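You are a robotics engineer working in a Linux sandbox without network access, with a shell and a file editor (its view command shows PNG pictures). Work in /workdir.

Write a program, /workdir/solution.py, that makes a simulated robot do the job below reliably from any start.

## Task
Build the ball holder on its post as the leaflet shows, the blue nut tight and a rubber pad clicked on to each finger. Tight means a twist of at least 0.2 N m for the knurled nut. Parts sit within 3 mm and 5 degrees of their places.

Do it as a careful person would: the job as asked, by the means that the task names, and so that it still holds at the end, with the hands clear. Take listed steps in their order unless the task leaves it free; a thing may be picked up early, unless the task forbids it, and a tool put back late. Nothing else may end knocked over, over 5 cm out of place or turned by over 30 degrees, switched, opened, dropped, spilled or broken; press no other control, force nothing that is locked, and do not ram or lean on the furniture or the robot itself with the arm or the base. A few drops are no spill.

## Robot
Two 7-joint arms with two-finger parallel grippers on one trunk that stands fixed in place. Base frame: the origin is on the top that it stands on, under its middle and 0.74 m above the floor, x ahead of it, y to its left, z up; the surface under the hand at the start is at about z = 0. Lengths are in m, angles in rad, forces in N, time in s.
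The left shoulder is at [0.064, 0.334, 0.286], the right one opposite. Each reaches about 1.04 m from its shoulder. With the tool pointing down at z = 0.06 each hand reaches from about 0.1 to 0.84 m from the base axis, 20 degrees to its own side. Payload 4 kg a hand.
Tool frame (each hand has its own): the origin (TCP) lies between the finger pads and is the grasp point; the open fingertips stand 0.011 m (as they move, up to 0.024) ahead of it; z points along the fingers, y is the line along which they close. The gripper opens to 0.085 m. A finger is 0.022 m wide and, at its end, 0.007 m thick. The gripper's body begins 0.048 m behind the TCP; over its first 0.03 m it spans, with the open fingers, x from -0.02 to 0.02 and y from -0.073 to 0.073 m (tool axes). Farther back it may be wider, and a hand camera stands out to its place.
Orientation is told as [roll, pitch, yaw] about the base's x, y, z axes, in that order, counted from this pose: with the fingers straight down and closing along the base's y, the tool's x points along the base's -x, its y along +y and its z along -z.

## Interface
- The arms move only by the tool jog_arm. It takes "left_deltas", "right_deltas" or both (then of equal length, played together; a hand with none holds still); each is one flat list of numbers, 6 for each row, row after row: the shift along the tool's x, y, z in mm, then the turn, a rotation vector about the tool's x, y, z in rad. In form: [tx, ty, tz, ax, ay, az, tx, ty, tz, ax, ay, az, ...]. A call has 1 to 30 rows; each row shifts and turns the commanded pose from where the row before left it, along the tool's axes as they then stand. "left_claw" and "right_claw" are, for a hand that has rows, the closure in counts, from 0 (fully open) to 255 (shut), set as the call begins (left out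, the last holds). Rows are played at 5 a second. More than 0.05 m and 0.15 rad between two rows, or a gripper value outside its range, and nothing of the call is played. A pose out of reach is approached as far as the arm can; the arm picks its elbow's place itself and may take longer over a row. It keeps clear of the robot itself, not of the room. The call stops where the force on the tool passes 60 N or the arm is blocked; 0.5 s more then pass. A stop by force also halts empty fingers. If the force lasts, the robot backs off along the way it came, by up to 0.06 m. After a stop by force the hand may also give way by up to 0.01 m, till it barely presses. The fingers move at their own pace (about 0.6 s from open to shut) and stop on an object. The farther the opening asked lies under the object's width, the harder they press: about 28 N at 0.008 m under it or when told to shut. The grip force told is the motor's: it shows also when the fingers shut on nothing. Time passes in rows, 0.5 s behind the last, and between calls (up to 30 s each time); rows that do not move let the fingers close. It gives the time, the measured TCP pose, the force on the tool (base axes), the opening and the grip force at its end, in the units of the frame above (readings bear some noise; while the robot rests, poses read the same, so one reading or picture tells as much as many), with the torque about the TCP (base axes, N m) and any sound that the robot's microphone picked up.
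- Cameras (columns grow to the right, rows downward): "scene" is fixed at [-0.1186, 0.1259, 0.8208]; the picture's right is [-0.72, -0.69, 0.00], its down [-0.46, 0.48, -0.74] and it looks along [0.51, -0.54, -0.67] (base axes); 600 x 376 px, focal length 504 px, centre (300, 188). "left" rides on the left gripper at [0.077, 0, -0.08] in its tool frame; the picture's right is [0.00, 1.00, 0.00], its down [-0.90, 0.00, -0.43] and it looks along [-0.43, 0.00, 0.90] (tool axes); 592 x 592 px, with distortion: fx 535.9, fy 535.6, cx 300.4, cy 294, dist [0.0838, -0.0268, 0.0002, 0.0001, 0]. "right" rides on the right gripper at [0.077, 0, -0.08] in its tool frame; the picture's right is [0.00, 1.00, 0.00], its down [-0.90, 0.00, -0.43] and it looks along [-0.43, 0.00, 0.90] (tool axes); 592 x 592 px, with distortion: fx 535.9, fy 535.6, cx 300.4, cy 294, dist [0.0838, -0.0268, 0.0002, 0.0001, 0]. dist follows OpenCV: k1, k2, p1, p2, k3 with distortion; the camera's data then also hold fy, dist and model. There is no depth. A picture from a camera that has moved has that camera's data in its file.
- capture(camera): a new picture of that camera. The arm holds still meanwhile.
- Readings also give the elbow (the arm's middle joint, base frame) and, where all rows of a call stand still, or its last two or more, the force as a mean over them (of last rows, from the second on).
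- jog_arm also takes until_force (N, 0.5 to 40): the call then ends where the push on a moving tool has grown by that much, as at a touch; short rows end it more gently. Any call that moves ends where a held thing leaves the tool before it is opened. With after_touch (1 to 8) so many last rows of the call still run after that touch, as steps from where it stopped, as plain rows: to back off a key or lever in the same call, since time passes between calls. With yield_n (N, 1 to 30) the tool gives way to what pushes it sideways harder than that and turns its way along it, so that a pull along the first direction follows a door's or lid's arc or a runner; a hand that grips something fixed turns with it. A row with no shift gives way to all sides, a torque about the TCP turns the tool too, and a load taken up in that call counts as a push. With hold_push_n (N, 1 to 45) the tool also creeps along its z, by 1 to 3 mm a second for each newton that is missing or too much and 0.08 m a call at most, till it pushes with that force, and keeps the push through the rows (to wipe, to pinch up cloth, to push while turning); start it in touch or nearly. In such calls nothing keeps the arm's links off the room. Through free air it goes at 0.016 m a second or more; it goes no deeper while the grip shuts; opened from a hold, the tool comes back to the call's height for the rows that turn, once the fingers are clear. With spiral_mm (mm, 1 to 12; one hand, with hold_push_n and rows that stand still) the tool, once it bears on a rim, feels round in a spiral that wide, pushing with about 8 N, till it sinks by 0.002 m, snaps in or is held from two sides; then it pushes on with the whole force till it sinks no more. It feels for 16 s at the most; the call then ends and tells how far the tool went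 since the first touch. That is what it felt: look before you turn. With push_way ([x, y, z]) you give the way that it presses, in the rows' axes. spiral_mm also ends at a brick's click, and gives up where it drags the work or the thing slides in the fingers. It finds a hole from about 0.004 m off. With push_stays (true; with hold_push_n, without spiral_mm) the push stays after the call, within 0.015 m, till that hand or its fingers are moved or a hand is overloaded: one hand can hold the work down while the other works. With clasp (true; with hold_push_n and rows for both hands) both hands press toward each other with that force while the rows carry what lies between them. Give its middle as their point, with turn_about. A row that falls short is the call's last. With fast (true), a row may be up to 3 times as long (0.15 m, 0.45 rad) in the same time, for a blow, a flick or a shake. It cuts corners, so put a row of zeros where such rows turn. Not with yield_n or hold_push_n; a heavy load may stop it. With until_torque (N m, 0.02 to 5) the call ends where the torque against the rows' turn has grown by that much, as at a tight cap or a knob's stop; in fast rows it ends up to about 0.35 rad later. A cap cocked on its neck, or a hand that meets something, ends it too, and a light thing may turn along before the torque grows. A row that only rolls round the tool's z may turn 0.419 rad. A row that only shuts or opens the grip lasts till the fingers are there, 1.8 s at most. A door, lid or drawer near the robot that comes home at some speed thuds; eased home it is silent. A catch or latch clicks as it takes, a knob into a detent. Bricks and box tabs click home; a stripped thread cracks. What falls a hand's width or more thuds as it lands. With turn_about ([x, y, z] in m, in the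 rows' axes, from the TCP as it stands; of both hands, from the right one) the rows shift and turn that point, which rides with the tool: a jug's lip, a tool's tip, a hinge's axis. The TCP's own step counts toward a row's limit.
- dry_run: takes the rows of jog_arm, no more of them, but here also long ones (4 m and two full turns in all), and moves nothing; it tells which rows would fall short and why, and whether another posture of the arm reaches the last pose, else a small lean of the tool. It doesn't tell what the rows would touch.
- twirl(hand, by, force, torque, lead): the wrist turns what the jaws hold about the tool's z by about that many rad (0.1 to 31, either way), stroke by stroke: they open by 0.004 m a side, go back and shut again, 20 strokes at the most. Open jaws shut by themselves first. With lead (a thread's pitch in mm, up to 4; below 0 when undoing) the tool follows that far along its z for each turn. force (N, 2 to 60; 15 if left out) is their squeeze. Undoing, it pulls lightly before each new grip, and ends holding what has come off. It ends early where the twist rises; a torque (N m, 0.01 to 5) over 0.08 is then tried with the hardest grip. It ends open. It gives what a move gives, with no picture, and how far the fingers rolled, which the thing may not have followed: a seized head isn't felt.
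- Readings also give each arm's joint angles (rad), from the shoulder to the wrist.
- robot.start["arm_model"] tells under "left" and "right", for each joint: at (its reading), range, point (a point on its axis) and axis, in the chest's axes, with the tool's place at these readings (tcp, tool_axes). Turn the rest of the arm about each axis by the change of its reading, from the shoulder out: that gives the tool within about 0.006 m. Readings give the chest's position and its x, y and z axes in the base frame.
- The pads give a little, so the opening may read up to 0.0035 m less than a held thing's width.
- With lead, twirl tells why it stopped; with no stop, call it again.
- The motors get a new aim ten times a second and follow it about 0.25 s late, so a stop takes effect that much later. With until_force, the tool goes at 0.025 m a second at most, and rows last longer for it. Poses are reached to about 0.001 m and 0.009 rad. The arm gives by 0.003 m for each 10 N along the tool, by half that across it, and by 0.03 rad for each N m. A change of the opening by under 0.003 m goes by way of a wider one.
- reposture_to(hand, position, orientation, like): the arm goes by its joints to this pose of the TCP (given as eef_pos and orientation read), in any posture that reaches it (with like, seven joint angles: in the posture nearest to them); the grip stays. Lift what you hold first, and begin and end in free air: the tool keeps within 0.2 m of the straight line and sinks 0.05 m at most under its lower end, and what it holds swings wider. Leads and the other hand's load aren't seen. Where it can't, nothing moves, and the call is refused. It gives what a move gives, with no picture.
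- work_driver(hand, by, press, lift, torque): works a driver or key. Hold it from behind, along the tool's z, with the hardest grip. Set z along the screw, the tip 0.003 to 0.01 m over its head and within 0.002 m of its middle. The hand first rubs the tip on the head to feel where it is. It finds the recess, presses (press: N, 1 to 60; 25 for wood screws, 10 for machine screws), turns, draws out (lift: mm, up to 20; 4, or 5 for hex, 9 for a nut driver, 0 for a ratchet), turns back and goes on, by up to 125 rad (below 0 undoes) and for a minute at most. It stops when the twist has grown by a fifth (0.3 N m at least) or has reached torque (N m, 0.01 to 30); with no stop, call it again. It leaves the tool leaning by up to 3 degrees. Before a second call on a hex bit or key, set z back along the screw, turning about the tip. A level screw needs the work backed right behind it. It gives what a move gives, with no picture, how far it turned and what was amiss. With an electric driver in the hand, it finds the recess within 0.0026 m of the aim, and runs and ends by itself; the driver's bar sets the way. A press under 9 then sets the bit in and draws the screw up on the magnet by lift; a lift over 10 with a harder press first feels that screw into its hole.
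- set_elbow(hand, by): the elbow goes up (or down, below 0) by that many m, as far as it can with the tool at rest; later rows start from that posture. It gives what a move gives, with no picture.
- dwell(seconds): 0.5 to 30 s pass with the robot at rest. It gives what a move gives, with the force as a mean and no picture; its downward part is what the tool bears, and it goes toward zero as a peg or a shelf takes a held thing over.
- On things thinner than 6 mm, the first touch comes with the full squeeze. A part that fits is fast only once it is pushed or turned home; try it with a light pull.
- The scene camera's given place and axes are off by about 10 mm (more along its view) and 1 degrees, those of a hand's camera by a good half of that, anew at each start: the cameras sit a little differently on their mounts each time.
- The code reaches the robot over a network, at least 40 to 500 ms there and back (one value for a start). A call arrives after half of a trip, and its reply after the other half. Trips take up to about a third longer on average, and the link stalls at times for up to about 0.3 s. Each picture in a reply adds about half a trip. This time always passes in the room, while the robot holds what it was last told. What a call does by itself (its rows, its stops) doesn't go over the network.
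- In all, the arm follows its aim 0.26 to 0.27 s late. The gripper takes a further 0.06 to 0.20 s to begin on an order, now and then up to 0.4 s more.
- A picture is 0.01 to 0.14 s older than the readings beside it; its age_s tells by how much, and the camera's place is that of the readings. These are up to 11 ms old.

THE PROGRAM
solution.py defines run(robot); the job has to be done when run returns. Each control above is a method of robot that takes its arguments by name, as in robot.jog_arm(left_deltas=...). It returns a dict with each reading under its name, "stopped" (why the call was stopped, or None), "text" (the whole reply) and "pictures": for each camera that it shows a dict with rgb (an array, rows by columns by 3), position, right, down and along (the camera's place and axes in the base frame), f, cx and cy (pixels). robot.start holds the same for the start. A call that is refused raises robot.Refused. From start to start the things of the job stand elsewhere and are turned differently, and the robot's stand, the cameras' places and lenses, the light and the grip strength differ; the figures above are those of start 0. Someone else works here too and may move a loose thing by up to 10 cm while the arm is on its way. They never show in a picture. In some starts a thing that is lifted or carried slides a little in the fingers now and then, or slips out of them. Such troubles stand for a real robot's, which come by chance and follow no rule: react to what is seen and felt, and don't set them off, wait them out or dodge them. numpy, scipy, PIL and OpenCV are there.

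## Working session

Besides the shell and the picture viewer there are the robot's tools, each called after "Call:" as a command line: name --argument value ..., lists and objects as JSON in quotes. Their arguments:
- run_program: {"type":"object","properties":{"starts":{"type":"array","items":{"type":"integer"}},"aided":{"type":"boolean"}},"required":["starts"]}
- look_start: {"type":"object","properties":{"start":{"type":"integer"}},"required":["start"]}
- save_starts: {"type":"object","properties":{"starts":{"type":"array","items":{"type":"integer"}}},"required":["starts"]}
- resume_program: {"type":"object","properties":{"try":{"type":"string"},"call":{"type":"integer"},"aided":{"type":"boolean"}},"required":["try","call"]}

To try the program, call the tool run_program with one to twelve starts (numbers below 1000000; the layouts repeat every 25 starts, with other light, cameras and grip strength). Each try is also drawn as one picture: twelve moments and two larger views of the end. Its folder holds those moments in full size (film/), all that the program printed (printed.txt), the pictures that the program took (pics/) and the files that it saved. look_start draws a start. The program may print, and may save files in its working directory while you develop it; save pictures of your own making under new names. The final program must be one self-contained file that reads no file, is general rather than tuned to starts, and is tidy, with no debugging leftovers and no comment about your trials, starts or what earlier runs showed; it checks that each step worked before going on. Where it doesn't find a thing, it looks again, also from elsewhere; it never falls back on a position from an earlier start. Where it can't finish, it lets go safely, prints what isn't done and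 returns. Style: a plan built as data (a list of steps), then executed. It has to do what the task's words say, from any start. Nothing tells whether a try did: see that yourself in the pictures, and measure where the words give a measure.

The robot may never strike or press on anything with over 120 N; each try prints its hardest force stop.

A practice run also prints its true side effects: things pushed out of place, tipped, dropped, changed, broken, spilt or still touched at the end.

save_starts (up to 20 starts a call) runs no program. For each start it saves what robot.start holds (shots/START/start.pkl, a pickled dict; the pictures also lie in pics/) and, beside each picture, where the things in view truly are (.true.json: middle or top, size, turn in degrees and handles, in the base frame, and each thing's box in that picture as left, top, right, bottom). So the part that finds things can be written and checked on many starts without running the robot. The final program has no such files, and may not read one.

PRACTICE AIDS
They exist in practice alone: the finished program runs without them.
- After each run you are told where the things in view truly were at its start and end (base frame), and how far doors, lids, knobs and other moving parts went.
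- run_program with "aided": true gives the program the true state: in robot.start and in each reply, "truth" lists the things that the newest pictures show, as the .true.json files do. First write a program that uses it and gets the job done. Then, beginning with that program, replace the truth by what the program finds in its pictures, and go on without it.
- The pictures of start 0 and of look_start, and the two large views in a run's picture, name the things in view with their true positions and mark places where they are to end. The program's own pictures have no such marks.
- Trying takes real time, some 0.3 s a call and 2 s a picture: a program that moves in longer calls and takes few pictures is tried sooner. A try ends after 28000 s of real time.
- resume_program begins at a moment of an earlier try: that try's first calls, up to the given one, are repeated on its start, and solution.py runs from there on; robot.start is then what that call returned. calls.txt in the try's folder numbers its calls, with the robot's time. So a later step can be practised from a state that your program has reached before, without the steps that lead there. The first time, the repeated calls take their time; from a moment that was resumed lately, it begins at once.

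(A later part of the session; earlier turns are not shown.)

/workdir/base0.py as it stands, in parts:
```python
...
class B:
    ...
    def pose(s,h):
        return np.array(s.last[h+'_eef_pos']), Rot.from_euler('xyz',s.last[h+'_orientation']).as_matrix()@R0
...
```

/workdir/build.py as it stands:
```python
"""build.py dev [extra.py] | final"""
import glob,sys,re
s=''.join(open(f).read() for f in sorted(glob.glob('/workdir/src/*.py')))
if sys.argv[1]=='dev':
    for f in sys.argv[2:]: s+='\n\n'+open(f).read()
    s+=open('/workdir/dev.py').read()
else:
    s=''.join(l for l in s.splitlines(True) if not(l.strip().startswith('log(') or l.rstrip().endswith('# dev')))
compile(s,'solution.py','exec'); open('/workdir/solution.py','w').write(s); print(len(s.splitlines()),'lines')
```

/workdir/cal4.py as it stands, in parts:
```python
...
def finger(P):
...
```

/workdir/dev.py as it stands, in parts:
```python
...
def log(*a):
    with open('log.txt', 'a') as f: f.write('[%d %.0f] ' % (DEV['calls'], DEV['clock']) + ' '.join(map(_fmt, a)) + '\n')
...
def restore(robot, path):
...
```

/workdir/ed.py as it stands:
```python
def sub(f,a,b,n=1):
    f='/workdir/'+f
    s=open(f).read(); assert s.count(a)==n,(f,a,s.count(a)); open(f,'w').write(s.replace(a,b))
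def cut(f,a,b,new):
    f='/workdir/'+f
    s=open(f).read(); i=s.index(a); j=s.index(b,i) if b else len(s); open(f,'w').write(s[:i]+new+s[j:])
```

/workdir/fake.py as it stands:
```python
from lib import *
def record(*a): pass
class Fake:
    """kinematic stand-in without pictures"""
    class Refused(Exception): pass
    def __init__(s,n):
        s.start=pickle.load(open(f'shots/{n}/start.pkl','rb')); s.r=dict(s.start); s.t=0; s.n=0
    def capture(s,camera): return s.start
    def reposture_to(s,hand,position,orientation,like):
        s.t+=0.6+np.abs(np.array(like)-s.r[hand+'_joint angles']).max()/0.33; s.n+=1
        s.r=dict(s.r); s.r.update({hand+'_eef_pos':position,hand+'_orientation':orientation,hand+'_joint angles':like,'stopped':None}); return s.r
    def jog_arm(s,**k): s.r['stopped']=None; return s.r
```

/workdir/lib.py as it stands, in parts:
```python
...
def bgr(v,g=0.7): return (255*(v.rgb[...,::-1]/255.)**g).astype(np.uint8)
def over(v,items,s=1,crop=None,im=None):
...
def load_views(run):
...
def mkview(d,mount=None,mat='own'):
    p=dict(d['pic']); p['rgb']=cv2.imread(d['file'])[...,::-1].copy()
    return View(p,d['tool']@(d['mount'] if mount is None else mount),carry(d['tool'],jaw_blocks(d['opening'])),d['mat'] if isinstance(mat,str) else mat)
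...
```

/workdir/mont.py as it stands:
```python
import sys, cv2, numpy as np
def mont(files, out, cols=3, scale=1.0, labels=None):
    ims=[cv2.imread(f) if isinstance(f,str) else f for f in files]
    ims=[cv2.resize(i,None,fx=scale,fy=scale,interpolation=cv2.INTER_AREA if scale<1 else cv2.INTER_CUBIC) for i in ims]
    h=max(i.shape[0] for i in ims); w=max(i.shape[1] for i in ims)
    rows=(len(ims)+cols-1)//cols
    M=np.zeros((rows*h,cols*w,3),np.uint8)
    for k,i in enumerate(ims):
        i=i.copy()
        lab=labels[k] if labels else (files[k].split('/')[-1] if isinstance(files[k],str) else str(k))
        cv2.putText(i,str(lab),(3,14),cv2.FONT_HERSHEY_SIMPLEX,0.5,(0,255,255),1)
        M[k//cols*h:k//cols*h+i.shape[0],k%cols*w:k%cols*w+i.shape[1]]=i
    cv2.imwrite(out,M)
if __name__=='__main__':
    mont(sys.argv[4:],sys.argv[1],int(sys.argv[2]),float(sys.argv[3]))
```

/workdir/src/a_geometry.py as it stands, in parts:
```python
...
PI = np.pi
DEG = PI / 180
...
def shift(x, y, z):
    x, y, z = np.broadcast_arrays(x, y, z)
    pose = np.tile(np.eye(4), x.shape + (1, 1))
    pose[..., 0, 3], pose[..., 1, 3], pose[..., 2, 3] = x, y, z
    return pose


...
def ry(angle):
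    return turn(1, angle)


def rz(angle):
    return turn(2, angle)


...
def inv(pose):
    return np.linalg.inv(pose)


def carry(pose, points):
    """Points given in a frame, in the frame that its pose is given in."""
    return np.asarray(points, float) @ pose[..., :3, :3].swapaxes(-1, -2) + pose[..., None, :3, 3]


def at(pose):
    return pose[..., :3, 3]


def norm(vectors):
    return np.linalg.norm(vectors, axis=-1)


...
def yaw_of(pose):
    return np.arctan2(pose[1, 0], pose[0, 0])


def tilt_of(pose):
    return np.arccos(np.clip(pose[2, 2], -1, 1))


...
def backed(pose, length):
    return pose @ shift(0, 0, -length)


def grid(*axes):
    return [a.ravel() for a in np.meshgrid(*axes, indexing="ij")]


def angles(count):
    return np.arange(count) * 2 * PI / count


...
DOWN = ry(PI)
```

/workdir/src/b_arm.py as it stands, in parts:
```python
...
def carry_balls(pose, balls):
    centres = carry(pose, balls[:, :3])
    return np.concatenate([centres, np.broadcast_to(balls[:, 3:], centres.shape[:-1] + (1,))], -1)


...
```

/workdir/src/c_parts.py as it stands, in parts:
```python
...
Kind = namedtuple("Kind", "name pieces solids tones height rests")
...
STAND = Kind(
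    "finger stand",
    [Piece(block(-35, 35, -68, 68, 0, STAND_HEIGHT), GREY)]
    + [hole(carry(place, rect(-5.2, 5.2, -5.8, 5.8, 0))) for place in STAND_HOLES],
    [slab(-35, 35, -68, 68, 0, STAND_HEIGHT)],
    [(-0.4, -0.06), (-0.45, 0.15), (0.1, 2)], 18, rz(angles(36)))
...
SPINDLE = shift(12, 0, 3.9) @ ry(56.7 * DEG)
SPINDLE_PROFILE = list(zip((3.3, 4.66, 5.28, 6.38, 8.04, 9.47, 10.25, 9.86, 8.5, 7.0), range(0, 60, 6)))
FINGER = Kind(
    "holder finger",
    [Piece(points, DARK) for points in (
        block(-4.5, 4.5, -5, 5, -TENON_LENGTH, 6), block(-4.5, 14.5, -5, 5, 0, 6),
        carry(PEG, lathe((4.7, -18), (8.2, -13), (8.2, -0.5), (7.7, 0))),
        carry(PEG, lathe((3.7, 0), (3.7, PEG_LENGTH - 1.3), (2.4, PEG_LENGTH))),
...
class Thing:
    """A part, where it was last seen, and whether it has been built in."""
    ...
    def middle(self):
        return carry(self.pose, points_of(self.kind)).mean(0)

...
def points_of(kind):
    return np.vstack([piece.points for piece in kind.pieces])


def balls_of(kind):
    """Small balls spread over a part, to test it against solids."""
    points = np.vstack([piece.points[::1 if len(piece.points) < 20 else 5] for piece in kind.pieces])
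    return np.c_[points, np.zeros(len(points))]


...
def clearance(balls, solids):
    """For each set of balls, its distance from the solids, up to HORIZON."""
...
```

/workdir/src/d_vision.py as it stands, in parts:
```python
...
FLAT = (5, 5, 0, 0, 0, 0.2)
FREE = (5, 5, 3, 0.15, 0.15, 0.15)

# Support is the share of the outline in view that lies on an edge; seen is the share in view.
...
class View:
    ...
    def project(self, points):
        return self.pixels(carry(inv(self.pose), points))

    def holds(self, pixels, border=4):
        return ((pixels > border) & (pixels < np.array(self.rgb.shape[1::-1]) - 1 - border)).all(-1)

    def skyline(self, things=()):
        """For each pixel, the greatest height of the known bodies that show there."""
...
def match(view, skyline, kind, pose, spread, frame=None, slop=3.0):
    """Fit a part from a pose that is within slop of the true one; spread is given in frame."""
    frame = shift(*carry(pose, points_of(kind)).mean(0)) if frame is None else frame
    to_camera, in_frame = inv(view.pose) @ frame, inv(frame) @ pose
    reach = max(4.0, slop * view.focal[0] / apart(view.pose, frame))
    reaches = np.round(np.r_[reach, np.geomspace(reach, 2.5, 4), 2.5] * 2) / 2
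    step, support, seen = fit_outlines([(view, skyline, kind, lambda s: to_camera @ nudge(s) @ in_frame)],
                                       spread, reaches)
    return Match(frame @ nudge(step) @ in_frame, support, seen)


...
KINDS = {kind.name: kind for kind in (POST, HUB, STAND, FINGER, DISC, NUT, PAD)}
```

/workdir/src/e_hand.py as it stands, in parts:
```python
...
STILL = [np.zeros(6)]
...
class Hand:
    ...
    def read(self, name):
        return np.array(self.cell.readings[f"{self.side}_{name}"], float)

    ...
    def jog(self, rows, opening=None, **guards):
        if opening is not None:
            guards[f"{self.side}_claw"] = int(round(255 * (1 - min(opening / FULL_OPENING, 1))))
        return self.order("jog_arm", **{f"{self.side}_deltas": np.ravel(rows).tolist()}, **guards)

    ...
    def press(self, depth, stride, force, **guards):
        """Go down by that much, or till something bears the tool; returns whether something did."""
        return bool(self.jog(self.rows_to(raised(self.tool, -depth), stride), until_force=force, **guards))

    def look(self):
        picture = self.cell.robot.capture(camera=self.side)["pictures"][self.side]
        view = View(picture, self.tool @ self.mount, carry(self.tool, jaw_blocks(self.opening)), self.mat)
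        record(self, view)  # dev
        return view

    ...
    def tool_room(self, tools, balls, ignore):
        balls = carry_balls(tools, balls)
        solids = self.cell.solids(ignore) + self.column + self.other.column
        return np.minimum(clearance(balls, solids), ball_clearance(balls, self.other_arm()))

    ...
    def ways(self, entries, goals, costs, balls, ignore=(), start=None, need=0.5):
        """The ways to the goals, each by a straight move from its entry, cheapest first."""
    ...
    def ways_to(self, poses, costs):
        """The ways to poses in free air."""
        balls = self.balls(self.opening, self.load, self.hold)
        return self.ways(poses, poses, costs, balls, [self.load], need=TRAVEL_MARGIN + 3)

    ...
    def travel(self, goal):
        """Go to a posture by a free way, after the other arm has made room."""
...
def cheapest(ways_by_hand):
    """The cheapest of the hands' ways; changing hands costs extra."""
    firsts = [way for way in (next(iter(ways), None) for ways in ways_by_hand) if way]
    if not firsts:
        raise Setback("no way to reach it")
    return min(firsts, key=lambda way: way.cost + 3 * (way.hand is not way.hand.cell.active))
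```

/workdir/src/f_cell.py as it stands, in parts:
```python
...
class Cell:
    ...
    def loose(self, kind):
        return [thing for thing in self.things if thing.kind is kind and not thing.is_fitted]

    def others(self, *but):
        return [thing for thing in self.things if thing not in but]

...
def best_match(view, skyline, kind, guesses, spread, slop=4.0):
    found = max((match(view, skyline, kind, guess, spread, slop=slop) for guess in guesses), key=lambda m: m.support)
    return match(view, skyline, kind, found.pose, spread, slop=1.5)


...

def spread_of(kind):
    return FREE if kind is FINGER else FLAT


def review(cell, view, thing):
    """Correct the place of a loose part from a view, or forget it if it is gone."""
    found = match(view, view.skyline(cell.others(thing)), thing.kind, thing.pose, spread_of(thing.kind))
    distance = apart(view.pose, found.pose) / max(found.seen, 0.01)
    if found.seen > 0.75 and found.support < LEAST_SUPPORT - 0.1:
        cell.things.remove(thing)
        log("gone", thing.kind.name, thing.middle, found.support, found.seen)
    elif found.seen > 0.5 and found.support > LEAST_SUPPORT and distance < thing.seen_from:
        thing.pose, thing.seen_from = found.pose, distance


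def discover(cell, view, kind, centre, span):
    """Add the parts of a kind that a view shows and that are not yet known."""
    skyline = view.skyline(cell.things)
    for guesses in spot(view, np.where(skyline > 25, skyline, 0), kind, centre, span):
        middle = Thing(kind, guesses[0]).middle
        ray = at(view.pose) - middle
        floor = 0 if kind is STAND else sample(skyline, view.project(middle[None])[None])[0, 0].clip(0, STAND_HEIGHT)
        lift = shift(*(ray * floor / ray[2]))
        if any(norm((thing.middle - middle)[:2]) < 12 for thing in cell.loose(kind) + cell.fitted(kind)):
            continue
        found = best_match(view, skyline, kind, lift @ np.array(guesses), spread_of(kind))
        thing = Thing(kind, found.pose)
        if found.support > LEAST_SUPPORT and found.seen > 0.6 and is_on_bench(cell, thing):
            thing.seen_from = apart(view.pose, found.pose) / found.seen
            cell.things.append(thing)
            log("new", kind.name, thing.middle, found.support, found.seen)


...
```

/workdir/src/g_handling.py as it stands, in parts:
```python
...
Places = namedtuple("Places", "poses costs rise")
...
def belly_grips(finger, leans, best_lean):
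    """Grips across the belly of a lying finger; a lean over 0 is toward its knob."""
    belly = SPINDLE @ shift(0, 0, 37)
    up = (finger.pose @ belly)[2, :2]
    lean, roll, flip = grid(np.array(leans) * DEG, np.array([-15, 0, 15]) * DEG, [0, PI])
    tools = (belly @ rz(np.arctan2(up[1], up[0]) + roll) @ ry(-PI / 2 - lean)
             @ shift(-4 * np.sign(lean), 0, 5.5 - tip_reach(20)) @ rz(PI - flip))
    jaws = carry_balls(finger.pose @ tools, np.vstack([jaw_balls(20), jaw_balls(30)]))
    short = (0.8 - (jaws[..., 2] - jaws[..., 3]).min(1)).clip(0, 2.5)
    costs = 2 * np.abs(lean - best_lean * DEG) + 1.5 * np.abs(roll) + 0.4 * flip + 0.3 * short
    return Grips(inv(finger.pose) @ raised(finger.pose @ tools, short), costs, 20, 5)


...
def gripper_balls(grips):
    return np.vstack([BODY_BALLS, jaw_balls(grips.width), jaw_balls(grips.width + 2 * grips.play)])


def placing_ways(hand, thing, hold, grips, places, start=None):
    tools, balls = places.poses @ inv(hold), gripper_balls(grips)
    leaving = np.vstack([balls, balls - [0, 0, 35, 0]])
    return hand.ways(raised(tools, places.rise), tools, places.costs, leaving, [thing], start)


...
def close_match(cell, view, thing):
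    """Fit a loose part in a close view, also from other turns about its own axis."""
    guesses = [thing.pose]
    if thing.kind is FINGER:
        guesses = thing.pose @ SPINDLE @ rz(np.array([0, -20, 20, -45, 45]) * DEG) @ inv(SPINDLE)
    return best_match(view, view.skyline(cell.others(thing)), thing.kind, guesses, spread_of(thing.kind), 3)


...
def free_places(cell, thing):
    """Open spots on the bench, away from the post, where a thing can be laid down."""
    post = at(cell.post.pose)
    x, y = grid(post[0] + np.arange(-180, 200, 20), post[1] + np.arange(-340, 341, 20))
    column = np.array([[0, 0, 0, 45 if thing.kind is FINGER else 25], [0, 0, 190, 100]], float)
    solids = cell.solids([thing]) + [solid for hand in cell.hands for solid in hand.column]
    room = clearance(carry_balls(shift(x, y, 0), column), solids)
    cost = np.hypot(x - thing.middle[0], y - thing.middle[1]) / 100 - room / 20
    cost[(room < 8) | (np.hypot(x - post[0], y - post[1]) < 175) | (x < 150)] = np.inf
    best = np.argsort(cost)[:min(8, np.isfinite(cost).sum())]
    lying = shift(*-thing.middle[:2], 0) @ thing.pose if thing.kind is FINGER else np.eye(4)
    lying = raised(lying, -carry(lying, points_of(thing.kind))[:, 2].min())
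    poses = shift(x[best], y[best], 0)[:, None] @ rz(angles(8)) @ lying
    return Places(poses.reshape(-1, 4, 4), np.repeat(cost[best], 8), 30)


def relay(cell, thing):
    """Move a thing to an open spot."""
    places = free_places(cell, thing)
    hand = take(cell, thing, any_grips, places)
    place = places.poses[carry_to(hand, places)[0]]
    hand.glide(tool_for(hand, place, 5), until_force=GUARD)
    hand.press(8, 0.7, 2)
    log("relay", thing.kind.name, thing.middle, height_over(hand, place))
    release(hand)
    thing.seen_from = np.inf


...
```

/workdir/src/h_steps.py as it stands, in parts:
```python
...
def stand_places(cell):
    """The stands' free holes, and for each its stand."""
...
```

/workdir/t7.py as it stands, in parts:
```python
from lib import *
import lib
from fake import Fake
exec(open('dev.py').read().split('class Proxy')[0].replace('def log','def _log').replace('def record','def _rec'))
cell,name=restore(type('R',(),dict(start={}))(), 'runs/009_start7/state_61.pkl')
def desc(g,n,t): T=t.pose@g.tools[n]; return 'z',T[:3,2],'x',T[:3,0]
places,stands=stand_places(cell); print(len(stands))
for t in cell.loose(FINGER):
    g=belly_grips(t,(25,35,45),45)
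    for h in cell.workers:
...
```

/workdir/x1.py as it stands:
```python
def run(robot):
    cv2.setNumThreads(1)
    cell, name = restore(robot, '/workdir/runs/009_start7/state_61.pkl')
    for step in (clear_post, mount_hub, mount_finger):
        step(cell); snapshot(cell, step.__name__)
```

```bash
cd /workdir && cat > t8.py <<'E'
exec(open('t7.py').read().split('def desc')[0])
places,stands=stand_places(cell)
for t in cell.loose(FINGER):
    g=belly_grips(t,(25,35,45),45); tools=t.pose@g.tools; B=gripper_balls(g); b=carry_balls(tools,B)
    print(t.middle,'belly z %.1f'%(t.pose@SPINDLE@shift(0,0,37))[2,3],'tilt %.0f'%(tilt_of(t.pose)/DEG),'low',(b[...,2]-b[...,3]).min(1)[::2],'room',cell.hands[0].tool_room(tools,B,[t])[::2].round())
    for h in cell.workers:
        ns=sorted({int(w.number) for w in h.ways(backed(tools,HOVER),tools,g.costs,B,[t])})
        print('   ',h.side,ns,[n for n in range(18) if next(placing_ways(h,t,inv(g.tools[n]),g,places),None)])
E
python3 t8.py
```

```text
[ 54.03 200.54  17.48] belly z 17.9 tilt 97 low [ 6.09 10.68  6.09  5.44 10.06  5.44  4.98  9.65  4.98] room [-28.  11.  40.  -6.  26.  40.  23.  40.  40.]
    right [2, 3, 4, 5, 7, 8, 9, 10, 11, 12, 13, 14, 15, 16, 17] [5, 10, 11, 16, 17]
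    left [10, 11, 14, 15, 16, 17] []
[244.92 133.92  10.41] belly z 11.7 tilt 126 low [0.8  3.46 0.8  0.8  3.25 0.8  0.8  3.27 0.8 ] room [ -8.  12.   4.   9.  10.   3. -21. -20. -20.]
    right [] []
    left [4, 10] []
[119.12  80.75  12.38] belly z 11.9 tilt 81 low [0.8  4.14 0.8  0.8  3.67 0.8  0.8  3.42 0.8 ] room [-33. -63. -42. -55. -61. -55. -71. -69. -71.]
    right [] [2, 3, 4, 5, 7, 8, 9, 10, 11, 12, 13, 14, 15, 16, 17]
    left [] [4, 5, 10, 11, 14, 15, 16, 17]
[ 399.44 -212.41   11.74] belly z 11.6 tilt 87 low [0.8  3.9  0.8  0.8  3.41 0.8  0.8  3.14 0.8 ] room [36. 30. 21. 28. 24. 15. 21. 17.  8.]
    right [0, 1] [2, 3, 4, 5, 8, 9, 10, 11, 14, 15, 16, 17]
    left [2, 3, 4, 5] [10, 11, 16, 17]
[ 175.26 -174.52   12.39] belly z 11.1 tilt 69 low [0.8  2.91 0.8  0.49 2.65 0.49 0.38 2.61 0.38] room [  9.  15. -18.   6.  13.   4.   4.  10.  14.]
    right [6, 12] [0, 1, 2, 3, 4, 5, 6, 7, 8, 9, 10, 11, 12, 13, 14, 15, 16, 17]
    left [] [2, 3, 4, 5, 6, 7, 8, 9, 10, 11, 12, 13, 14, 15, 16, 17]
[ 271.99 -482.35   13.41] belly z 13.6 tilt 90 low [1.81 6.39 1.81 1.14 5.75 1.14 0.8  5.31 0.8 ] room [40. 40. 40. 34. 40. 40. 27. 33. 40.]
    right [2, 3, 4, 5, 6, 7, 8, 9, 10, 11, 12, 13, 14, 15, 16, 17] [4, 5, 10, 11, 13, 14, 15, 16, 17]
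    left [] [16]
```

```bash
cd /workdir && python3 - <<'E'
from ed import *
sub('src/c_parts.py','''FINGER = Kind(''','''BELLY, BELLY_RADIUS = SPINDLE @ shift(0, 0, 37), 10.2
FINGER = Kind(''')
sub('src/g_handling.py','''    belly = SPINDLE @ shift(0, 0, 37)
    up = (finger.pose @ belly)[2, :2]''','''    up = (finger.pose @ BELLY)[2, :2]''')
sub('src/g_handling.py','tools = (belly @','tools = (BELLY @')
cut('src/f_cell.py','def spread_of','def review','''def loose_match(cell, view, skyline, kind, guesses, slop):
    """Fit a part that lies about. A finger may lie any way up, with its belly on the bench or propped up."""
    if kind is not FINGER:
        return best_match(view, skyline, kind, guesses, FLAT, slop)
    props = [solid for thing in cell.loose(STAND) + [cell.post] for solid in thing.solids]
    is_propped = clearance(carry_balls(guesses[0], balls_of(FINGER)), props) < 4
    if not is_propped:
        rays = at(view.pose) - at(guesses @ BELLY)
        guesses = shift(*(rays.T * (BELLY_RADIUS - at(guesses @ BELLY)[:, 2]) / rays[:, 2])) @ guesses
    return best_match(view, skyline, kind, guesses, (5, 5, 3 if is_propped else 0, 0.15, 0.15, 0.15), slop)


''')
sub('src/f_cell.py','match(view, view.skyline(cell.others(thing)), thing.kind, thing.pose, spread_of(thing.kind))','loose_match(cell, view, view.skyline(cell.others(thing)), thing.kind, thing.pose[None], 3)')
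sub('src/f_cell.py','best_match(view, skyline, kind, lift @ np.array(guesses), spread_of(kind))','loose_match(cell, view, skyline, kind, lift @ np.array(guesses), 4)')
sub('src/g_handling.py','''    guesses = [thing.pose]
    if thing.kind is FINGER:
        guesses = thing.pose @ SPINDLE @ rz(np.array([0, -20, 20, -45, 45]) * DEG) @ inv(SPINDLE)
    return best_match(view, view.skyline(cell.others(thing)), thing.kind, guesses, spread_of(thing.kind), 3)''','''    guesses = thing.pose[None]
    if thing.kind is FINGER and thing.middle[2] < 45:
        guesses = thing.pose @ SPINDLE @ rz(np.array([0, -20, 20, -45, 45]) * DEG) @ inv(SPINDLE)
    return loose_match(cell, view, view.skyline(cell.others(thing)), thing.kind, guesses, 3)''')
sub('src/d_vision.py','''    frame = shift(*carry(pose, points_of(kind)).mean(0)) if frame is None else frame
''','''    frame = shift(*Thing(kind, pose).middle) if frame is None else frame
''')
sub('src/d_vision.py','''FREE = (5, 5, 3, 0.15, 0.15, 0.15)
''','')
sub('src/c_parts.py','''        return carry(self.pose, points_of(self.kind)).mean(0)''','''        return at(self.pose @ (BELLY if self.kind is FINGER else shift(0, 0, self.kind.height / 2)))''')
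cut('src/g_handling.py','    lying = shift(*-thing','\n\ndef relay','''    lying, extra = np.eye(4)[None], np.zeros(1)
    if thing.kind is FINGER:
        side, drop = grid([PI / 2, -PI / 2], [0, 6, 12])
        lying, extra = shift(0, 0, BELLY_RADIUS + drop) @ ry(PI / 2) @ rz(side) @ inv(BELLY), drop / 4
    poses = shift(x[best], y[best], 0)[:, None, None] @ rz(angles(8))[:, None] @ lying
    return Places(poses.reshape(-1, 4, 4), (np.repeat(cost[best], 8)[:, None] + extra).ravel(), 30)
''')
sub('src/g_handling.py','''    hand.press(8, 0.7, 2)
''','''    hand.press(6, 0.7, 2)
''')
sub('src/g_handling.py','min(8, np','min(6, np')
E
python3 t5.py && python3 build.py dev x1.py
```

```text
0 9.5 {'finger stand': 2, 'hub': 1, 'holder finger': 6, 'rubber pad': 6, 'clamp disc': 1, 'knurled nut': 1} []
5 9.3 {'hub': 1, 'holder finger': 6, 'rubber pad': 6, 'finger stand': 2, 'knurled nut': 1, 'clamp disc': 1} []
7 10.2 {'finger stand': 2, 'holder finger': 6, 'rubber pad': 6, 'hub': 1, 'knurled nut': 1, 'clamp disc': 1} []
8 11.8 {'holder finger': 6, 'knurled nut': 1, 'rubber pad': 6, 'finger stand': 2, 'hub': 1, 'clamp disc': 1} []
20 10.0 {'holder finger': 6, 'knurled nut': 1, 'rubber pad': 6, 'finger stand': 2, 'hub': 1, 'clamp disc': 1} []
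21 12.0 {'finger stand': 2, 'holder finger': 6, 'clamp disc': 1, 'rubber pad': 6, 'hub': 1, 'knurled nut': 1} []
1457 lines
```

Call:
resume_program --try "009_start7" --call 61 --aided true

```text
start 7: the program ran to its end; ended at 384 s after 185 calls; force stops 0; side effects: holder finger5 is still touched; picture: runs/010_start7/film.png
truly, at the start (base frame, m): holder hub middle [0.427, -0.026, 0.013], turned 42.0 degrees; holder finger middle [0.248, 0.119, 0.009], turned 60.0 degrees; holder finger middle [0.131, 0.088, 0.01], turned -106.0 degrees; holder finger middle [0.041, 0.207, 0.01], turned 17.0 degrees; holder finger middle [0.412, -0.204, 0.009], turned -104.0 degrees; holder finger middle [0.172, -0.161, 0.009], turned -35.0 degrees; clamp disc middle [0.437, -0.362, 0.004], turned 151.0 degrees; knurled nut middle [0.075, -0.171, 0.008], turned 172.0 degrees; rubber pad middle [0.283, -0.047, 0.009], turned 22.0 degrees; rubber pad middle [0.346, 0.215, 0.009], turned -160.0 degrees; rubber pad middle [0.146, -0.075, 0.009], turned -74.0 degrees; rubber pad middle [0.057, -0.218, 0.009], turned 19.0 degrees; rubber pad middle [0.326, -0.209, 0.009], turned -177.0 degrees; leaflet middle [0.604, -0.133, 0.133], turned -89.0 degrees; parts bin middle [0.59, 0.195, 0.063], turned -88.0 degrees; finger stand middle [0.324, 0.084, 0.011], turned -91.0 degrees
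truly, at the end (base frame, m): holder hub middle [0.265, -0.13, 0.047], turned 30.0 degrees; holder finger middle [0.248, 0.119, 0.009], turned 60.0 degrees; holder finger middle [0.131, 0.09, 0.01], turned -102.0 degrees; holder finger middle [0.041, 0.207, 0.01], turned 17.0 degrees; holder finger middle [0.26, -0.489, 0.009], turned 66.0 degrees; holder finger middle [0.412, -0.204, 0.009], turned -104.0 degrees; holder finger middle [0.353, -0.302, 0.056], turned -12.0 degrees; clamp disc middle [0.437, -0.362, 0.004], turned 151.0 degrees; knurled nut middle [0.075, -0.171, 0.008], turned 172.0 degrees; rubber pad middle [0.447, -0.11, 0.009], turned 61.0 degrees; rubber pad middle [0.346, 0.215, 0.009], turned -160.0 degrees; rubber pad middle [0.245, 0.048, 0.009], turned -62.0 degrees; rubber pad middle [0.057, -0.218, 0.009], turned 19.0 degrees; rubber pad middle [0.215, -0.316, 0.009], turned -178.0 degrees; finger stand middle [0.339, -0.344, 0.011], turned -90.0 degrees; leaflet middle [0.604, -0.133, 0.133], turned -89.0 degrees
st recent call last):
  File "solution.py", line 1454, in run
    try: _run(Proxy(robot))
         ~~~~^^^^^^^^^^^^^^
  File "solution.py", line 1397, in run
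    step(cell); snapshot(cell, step.__name__)
    ~~~~^^^^^^
  File "solution.py", line 1374, in mount_finger
    finger = stand_finger(cell)
  File "solution.py", line 1356, in stand_finger
    insert(hand, place, TENON_LENGTH, 1.2, 5)
    ~~~~~~^^^^^^^^^^^^^^^^^^^^^^^^^^^^^^^^^^^
  File "solution.py", line 1307, in insert
    raise Setback(f"the {hand.load.kind.name} does not go in")
<run_path>.Setback: the holder finger does not go in

t 384.0 cpu 37 calls 246
```

```bash
cd /workdir && cut -c1-220 runs/010_start7/log.txt | grep -v "^ \|Trace" | head -70; ls runs/010_start7/pics | grep png | tr '\n' ' '
```

```text
[64 114] take holder finger left [ 176.59 -173.22   10.2 ] 0.79 1.00 [ 1.23 -3.91 -2.28 -0.11 -0.05  0.01] 8.16
[69 122] grasp holder finger 20.60 [0.2 1.1 0.5]
[75 130] hold holder finger 0.51 0.78 [ 1.58 -0.42 -1.19 -7.97 -5.84 -1.64]
[75 130] carry 187 5.22 [ 1.18  0.67 -0.45  2.06 -2.42 -0.94 -1.37]
[77 135] relay holder finger [185.04  49.66  16.65] 0.20
[83 145] take rubber pad left [282.39 -46.75   5.  ] 1.00 1.00 [-0.39  0.98  0.    0.    0.    0.01] 2.34
[88 153] grasp rubber pad 20.70 [-0.1  0.7 -0.6]
[93 158] hold rubber pad 1.00 0.56 [ 0.12 -0.07 -2.38  0.08  1.35 -0.2 ]
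[93 158] carry 1 1.18 [ 0.61  0.96 -0.48  1.28 -2.68 -1.01 -0.9 ]
[95 163] relay rubber pad [ 445.31 -109.76    6.59] 1.59
[102 181] take rubber pad left [145.68 -74.87   5.  ] 0.98 1.00 [-0.33  0.67  0.    0.    0.    0.01] 3.38
[106 188] grasp rubber pad 20.90 [-0.3  0.5  0.9]
[112 194] hold rubber pad 1.00 0.57 [ 1.29 -0.08 -1.92  0.02  1.5   0.04]
[112 194] carry 0 1.98 [ 0.62  0.57 -0.49  2.19 -2.58 -0.49  0.02]
[114 198] relay rubber pad [245.05  49.7    6.9 ] 1.90
[121 208] take rubber pad left [ 326.09 -207.94    5.  ] 0.94 1.00 [-0.23  1.17  0.    0.    0.   -0.04] 2.60
[126 217] grasp rubber pad 20.10 [-0.9 -0.6  0.5]
[131 222] hold rubber pad 0.97 0.55 [ 0.57 -0.02 -1.2   0.01  1.39 -0.74]
[131 222] carry 0 0.67 [ 0.76  1.09 -0.51  1.02 -2.68 -0.88  0.09]
[133 227] relay rubber pad [ 445.29 -269.62    6.21] 1.21
[136 231] == snapshot clear_post
[139 235] take hub left [427.04 -25.63  10.  ] 0.98 1.00 [ 0.44  0.05  0.    0.    0.   -0.  ] 2.14
[144 243] grasp hub 57.90 [0.2 0.2 2.4]
[150 248] hold hub 0.87 0.87 [ 0.59 -0.11 -0.04  0.19 -0.03 -0.3 ]
[150 248] carry 0 1.06 [ 0.64  0.82 -0.92  1.54 -2.44 -1.13 -0.14]
[157 259] probe [0. 0. 0.] False -3.67 [ 1.  -0.4  0. ]
[158 265] seat True 0.92 [-0.3  2.3  0.1] [-0.03  0.   -0.01]
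[162 268] hub 0.72 [0.16 0.75 1.16 0.   0.   0.04]
[162 268] == snapshot mount_hub
[165 274] gone holder finger [246.88 134.02  11.74] 0.26 1.00
[165 274] new holder finger [247.77 133.56  10.2 ] 0.81 1.00
[165 274] take holder finger left [185.04  49.66  16.65] 0.46 0.99 [ 0.  0.  0.  0. -0.  0.] 6.84
[170 283] grasp holder finger 20.50 [0.6 0.  0.6]
[176 291] hold holder finger 0.74 0.75 [-2.09  0.29  0.58  6.74 -5.24  4.84]
[176 291] carry 9 4.34 [ 0.25  1.51 -1.38  1.17 -2.63 -0.84 -0.06]
[176 291] stand 0.95 0.73 [-0.06  1.07  0.    0.    0.    0.03]
[184 300] probe [0. 0. 0.] True 2.74 [-0.2  1.   1.9]
[188 305] probe [1. 0. 0.] True 0.47 [ 0.1 -0.7  1.4]
[192 310] probe [0.5  0.87 0.  ] True 0.38 [-0.6 -0.9  0.3]
[196 316] probe [-0.5   0.87  0.  ] True 0.55 [ 0.5 -0.9  1.3]
[200 321] probe [-1.  0.  0.] True 1.71 [-0.3 -0.4  0.6]
[204 325] probe [-0.5  -0.87  0.  ] True 1.48 [-0.1  0.3 -0.6]
[208 332] probe [ 0.5  -0.87  0.  ] True 0.05 [ 0.3 -1.   1. ]
[212 337] probe [1.82 0.56 0.  ] True 1.54 [0.  0.6 1.6]
[216 342] probe [1.14 1.52 0.  ] True 1.41 [ 0.1 -0.1  1.2]
[220 347] probe [0.03 1.9  0.  ] True 1.38 [0.4 0.3 2. ]
[224 352] probe [-1.09  1.55  0.  ] True 1.52 [0.3 0.  0.8]
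[228 358] probe [-1.8   0.61  0.  ] True 0.79 [-1.  -0.7  1.8]
[232 363] probe [-1.82 -0.56  0.  ] True 0.57 [0.1 0.4 1.3]
[236 368] probe [-1.14 -1.52  0.  ] True 0.60 [1.  0.1 1.2]
[238 372] probe [-0.03 -1.9   0.  ] True -0.81 [ 0.2 -0.6  0.9]
[242 378] probe [ 1.09 -1.55  0.  ] True 0.19 [0.  0.  0.4]
[246 384] probe [ 1.8  -0.61  0.  ] True 0.52 [0.  0.4 0.6]
<run_path>.Setback: the holder finger does not go in

076_left.png 080_left.png 093_left.png 103_left.png 114_left.png 125_left.png 136_left.png 146_left.png 157_left.png 167_left.png 179_left.png 192_left.png 195_left.png 207_left.png 212_left.png 
```

```bash
cd /workdir && cat >> lib.py <<'E'
def ov(d,s=1,g=0.55,extra=()):
    v=mkview(d); items=list(extra)
    items+=[(KINDS[n],p) for n,p,f in d['things'] if n in KINDS and n!='post' and v.holds(v.project(Thing(KINDS[n],p).middle[None]),-60).all()]
    return over(v,items,s,im=bgr(v,g))
E
python3 - <<'E'
from lib import *
ds=load_views('010_start7')
for d in ds: print(d['call'],d['file'][-12:],d['load'],end=' | ')
mont([ov(ds[i]) for i in (0,1,3,9,10,11,12,13,14)],'view/a.png',3,0.75)
E
```

```text
64 080_left.png None | 75 093_left.png holder finger | 83 103_left.png None | 93 114_left.png rubber pad | 102 125_left.png None | 112 136_left.png rubber pad | 121 146_left.png None | 131 157_left.png rubber pad | 139 167_left.png None | 150 179_left.png hub | 162 192_left.png None | 165 195_left.png None | 176 207_left.png holder finger | 180 212_left.png holder finger | Traceback (most recent call last):
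  File "<stdin>", line 4, in <module>
IndexError: list index out of range
```

View /workdir/view/a.png

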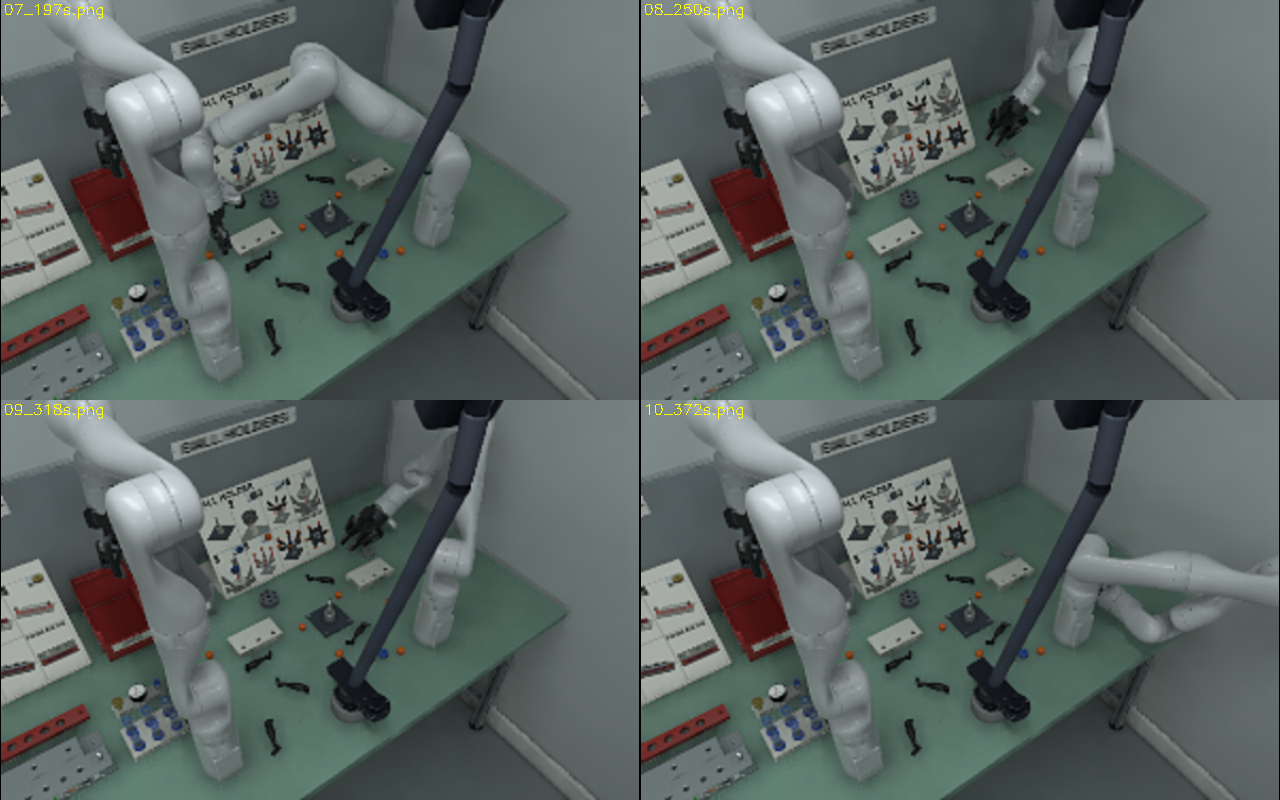

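```bash
cd /workdir && rm view/*.png; python3 - <<'E'
from lib import *
ds=load_views('010_start7')
mont([ov(ds[i]) for i in (0,1,3,9,10,11,12,13)],'view/a.png',3,0.75)
E
```

```text
(no output)
```

View /workdir/view/a.png

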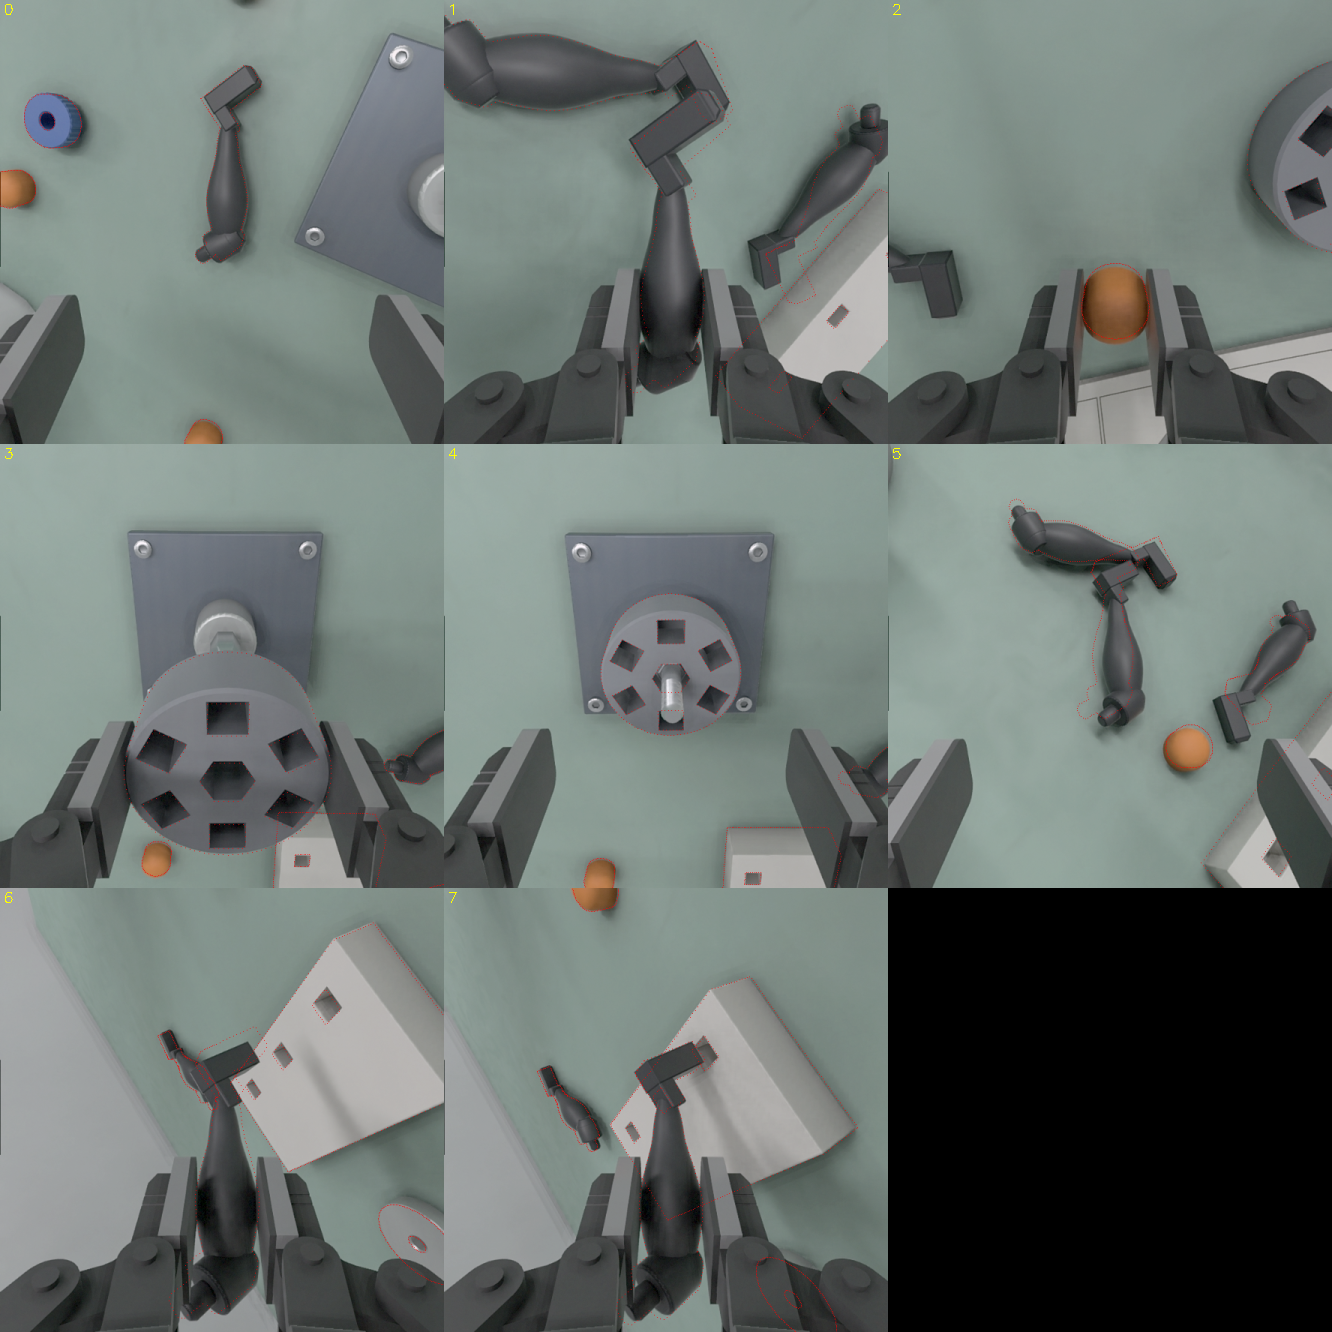

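```bash
cd /workdir && grep "until_force': 2.5" runs/010_start7/trace.txt | sed 's/right joints.*z of//; s/left joints.*z of//; s/(left hand).*//' | cut -c1-230 | head -9; python3 - <<'E'
from lib import *
ds=load_views('010_start7'); d=ds[13]; v=mkview(d); P=d['tool']@d['hold']
im=over(v,[(FINGER,P)]+[(STAND,p) for n,p,f in d['things'] if n==STAND.name and p[1,3]<0],3,im=bgr(v,0.5))
cv2.imwrite('view/a.png',im[500:1750,600:1300])
print([t for t in (d['truth']['things'] if isinstance(d['truth'],dict) else d['truth']) if 'finger' in t['name']]); print(carry(P,[[31.5,0,18]]),yaw_of(P)/DEG,tilt_of(P)/DEG, d['tool'])
E
```

```text
[157 259.2] jog_arm {'left_deltas': [-0.03, -0.06, 6.5, -0.0, 0.0, 0.0, 14], 'until_force': 2.5} -> [ 265.1 -130.8   82.7] w57.9 F[1.0, -0.4, 0.0] M[-0.01, 0.01, 0.01] : [3.491, -3.316]
[184 299.5] jog_arm {'left_deltas': [0.76, 4.89, 4.22, 0.0, -0.0, -0.0, 14], 'until_force': 2.5} -> [ 368.5 -282.8   78.5] w20.5 F[-0.2, 1.0, 1.9] M[-0.01, 0.07, 0.01] : [3.491, -3.142] | stopped in row 6 
[188 304.8] jog_arm {'left_deltas': [0.75, 4.89, 4.22, 0.0, 0.0, 0.0, 14], 'until_force': 2.5} -> [ 369.1 -282.7   76.2] w20.5 F[0.1, -0.7, 1.4] M[-0.05, 0.1, 0.04] : [3.491, -3.142] | stopped in row 9 
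[192 310.2] jog_arm {'left_deltas': [0.78, 4.92, 4.18, -0.0, -0.0, -0.0, 14], 'until_force': 2.5} -> [ 369.2 -281.    76.3] w20.5 F[-0.6, -0.9, 0.3] M[-0.03, 0.05, 0.01] : [3.491, -3.142] | stopped in row 9 
[196 315.6] jog_arm {'left_deltas': [0.78, 4.89, 4.21, -0.0, 0.0, -0.0, 14], 'until_force': 2.5} -> [ 367.6 -282.    76.4] w20.5 F[0.5, -0.9, 1.3] M[0.01, 0.04, -0.01] : [3.491, -3.142] | stopped in row 9 
[200 320.6] jog_arm {'left_deltas': [0.77, 4.89, 4.22, 0.0, -0.0, -0.0, 14], 'until_force': 2.5} -> [ 366.4 -282.5   77.6] w20.5 F[-0.3, -0.4, 0.6] M[-0.04, 0.02, 0.02] : [3.491, -3.142] | stopped in row 6 
[204 325.4] jog_arm {'left_deltas': [0.78, 4.92, 4.18, 0.0, 0.0, -0.0, 14], 'until_force': 2.5} -> [ 368.2 -283.2   77.1] w20.5 F[-0.1, 0.3, -0.6] M[0.02, -0.02, 0.01] : [3.491, -3.142] | stopped in row 6 
[208 331.5] jog_arm {'left_deltas': [0.77, 4.89, 4.22, 0.0, -0.0, -0.0, 14], 'until_force': 2.5} -> [ 367.8 -283.7   75.9] w20.5 F[0.3, -1.0, 1.0] M[-0.06, 0.03, 0.05] : [3.491, -3.142] | stopped in row 13 
[212 336.7] jog_arm {'left_deltas': [0.77, 4.89, 4.22, 0.0, -0.0, -0.0, 14], 'until_force': 2.5} -> [ 369.3 -281.6   77.3] w20.5 F[0.0, 0.6, 1.6] M[-0.05, 0.06, 0.0] : [3.491, -3.142] | stopped in row 8 
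[{'name': 'holder finger', 'centre': [0.248, 0.119, 0.009], 'size': [0.073, 0.021, 0.073], 'yaw': 60.0, 'tilt': 90, 'foot_top_z': [-0.005, 0.024]}, {'name': 'holder finger', 'centre': [0.131, 0.09, 0.01], 'size': [0.073, 0.021, 0.073], 'yaw': -102.0, 'tilt': 101, 'foot_top_z': [-0.014, 0.033]}, {'name': 'holder finger', 'centre': [0.041, 0.207, 0.01], 'size': [0.073, 0.021, 0.073], 'yaw': 17.0, 'tilt': 101, 'foot_top_z': [-0.014, 0.033]}, {'name': 'holder finger', 'centre': [0.26, -0.489, 0.009], 'size': [0.073, 0.021, 0.073], 'yaw': 66.0, 'tilt': 90, 'foot_top_z': [-0.005, 0.024]}, {'name': 'holder finger', 'centre': [0.412, -0.204, 0.009], 'size': [0.073, 0.021, 0.073], 'yaw': -104.0, 'tilt': 90, 'foot_top_z': [-0.005, 0.024]}, {'name': 'holder finger', 'centre': [0.351, -0.302, 0.061], 'size': [0.073, 0.021, 0.073], 'yaw': -7.0, 'tilt': 4, 'foot_top_z': [0.022, 0.099]}, {'name': 'finger stand', 'centre': [0.34, -0.345, 0.011], 'size': [0.136, 0.07, 0.022], 'yaw': -90.0, 'tilt': 0, 'foot_top_z': [0.0, 0.022]}]
[[ 350.8  -298.07   64.03]] 0.3047374659279833 0.31172280395075713 [[  -0.69    0.53   -0.49  367.5 ]
 [   0.71    0.39   -0.59 -282.4 ]
 [  -0.12   -0.76   -0.64   81.7 ]
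 [   0.      0.      0.      1.  ]]
```

View /workdir/view/a.png

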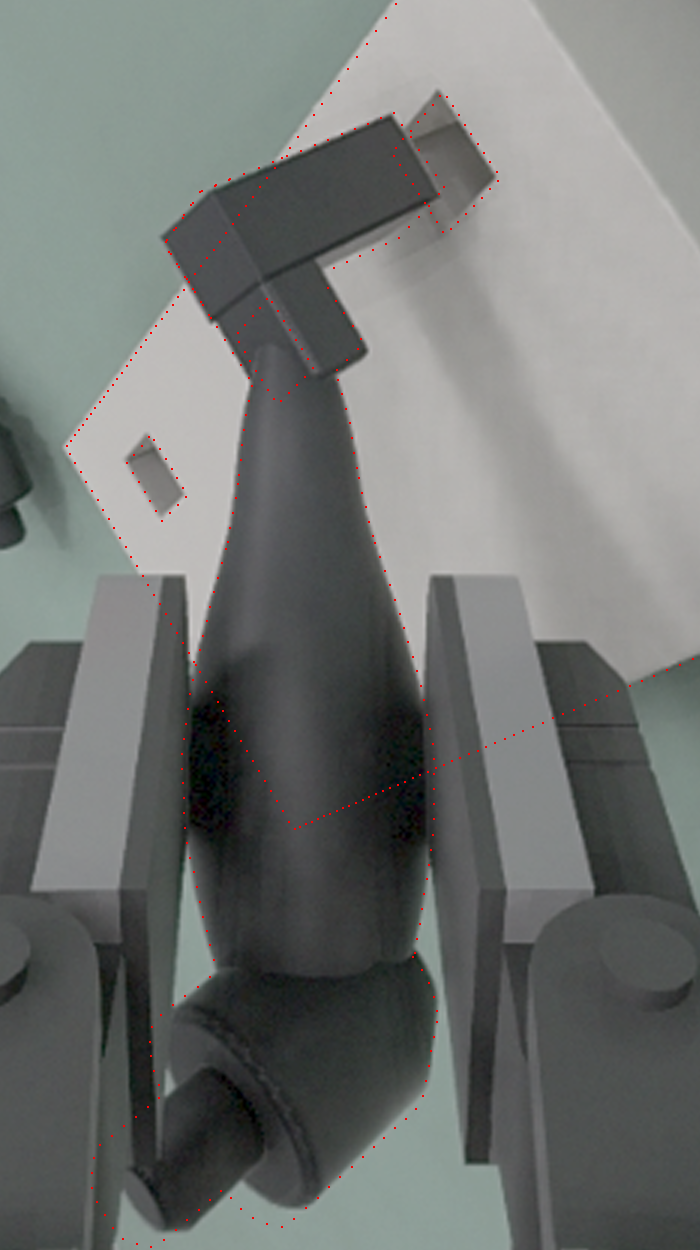

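```bash
cd /workdir && cat > x2.py <<'E'
def run(robot):
    cv2.setNumThreads(1)
    cell, name = restore(robot, '/workdir/runs/009_start7/state_61.pkl')
    hand = cell.hands[1]
    f = min(cell.loose(FINGER), key=lambda t: norm(t.middle - [400, -212, 10]))
    g = min(cell.loose(FINGER), key=lambda t: norm(t.middle - [120, 80, 10]))
    for t, views in ((f, [(0, 0)] + [(0.5, a) for a in angles(5)] + [(0.95, a) for a in angles(8)] + [(1.2, a) for a in angles(6) + 0.4]), (g, [(0, 0)] + [(0.6, a) for a in angles(5)])):
        c = carry(t.pose, [[30, 0, 18]])[0]
        for lean, side in views:
            yaws = angles(24)
            for dist in (135, 155, 180, 210):
                cams = shift(*c) @ rz(side) @ ry(lean) @ rz(yaws) @ DOWN @ shift(0, 10, -dist)
                try: way = cheapest([hand.ways_to(cams @ inv(hand.mount), np.zeros(24))]); hand.travel(way.posture)
                except Setback: continue
                hand.jog(STILL, 85); hand.look(); log(lean, side, dist); break
E
python3 build.py dev x2.py
```

```text
1467 lines
```

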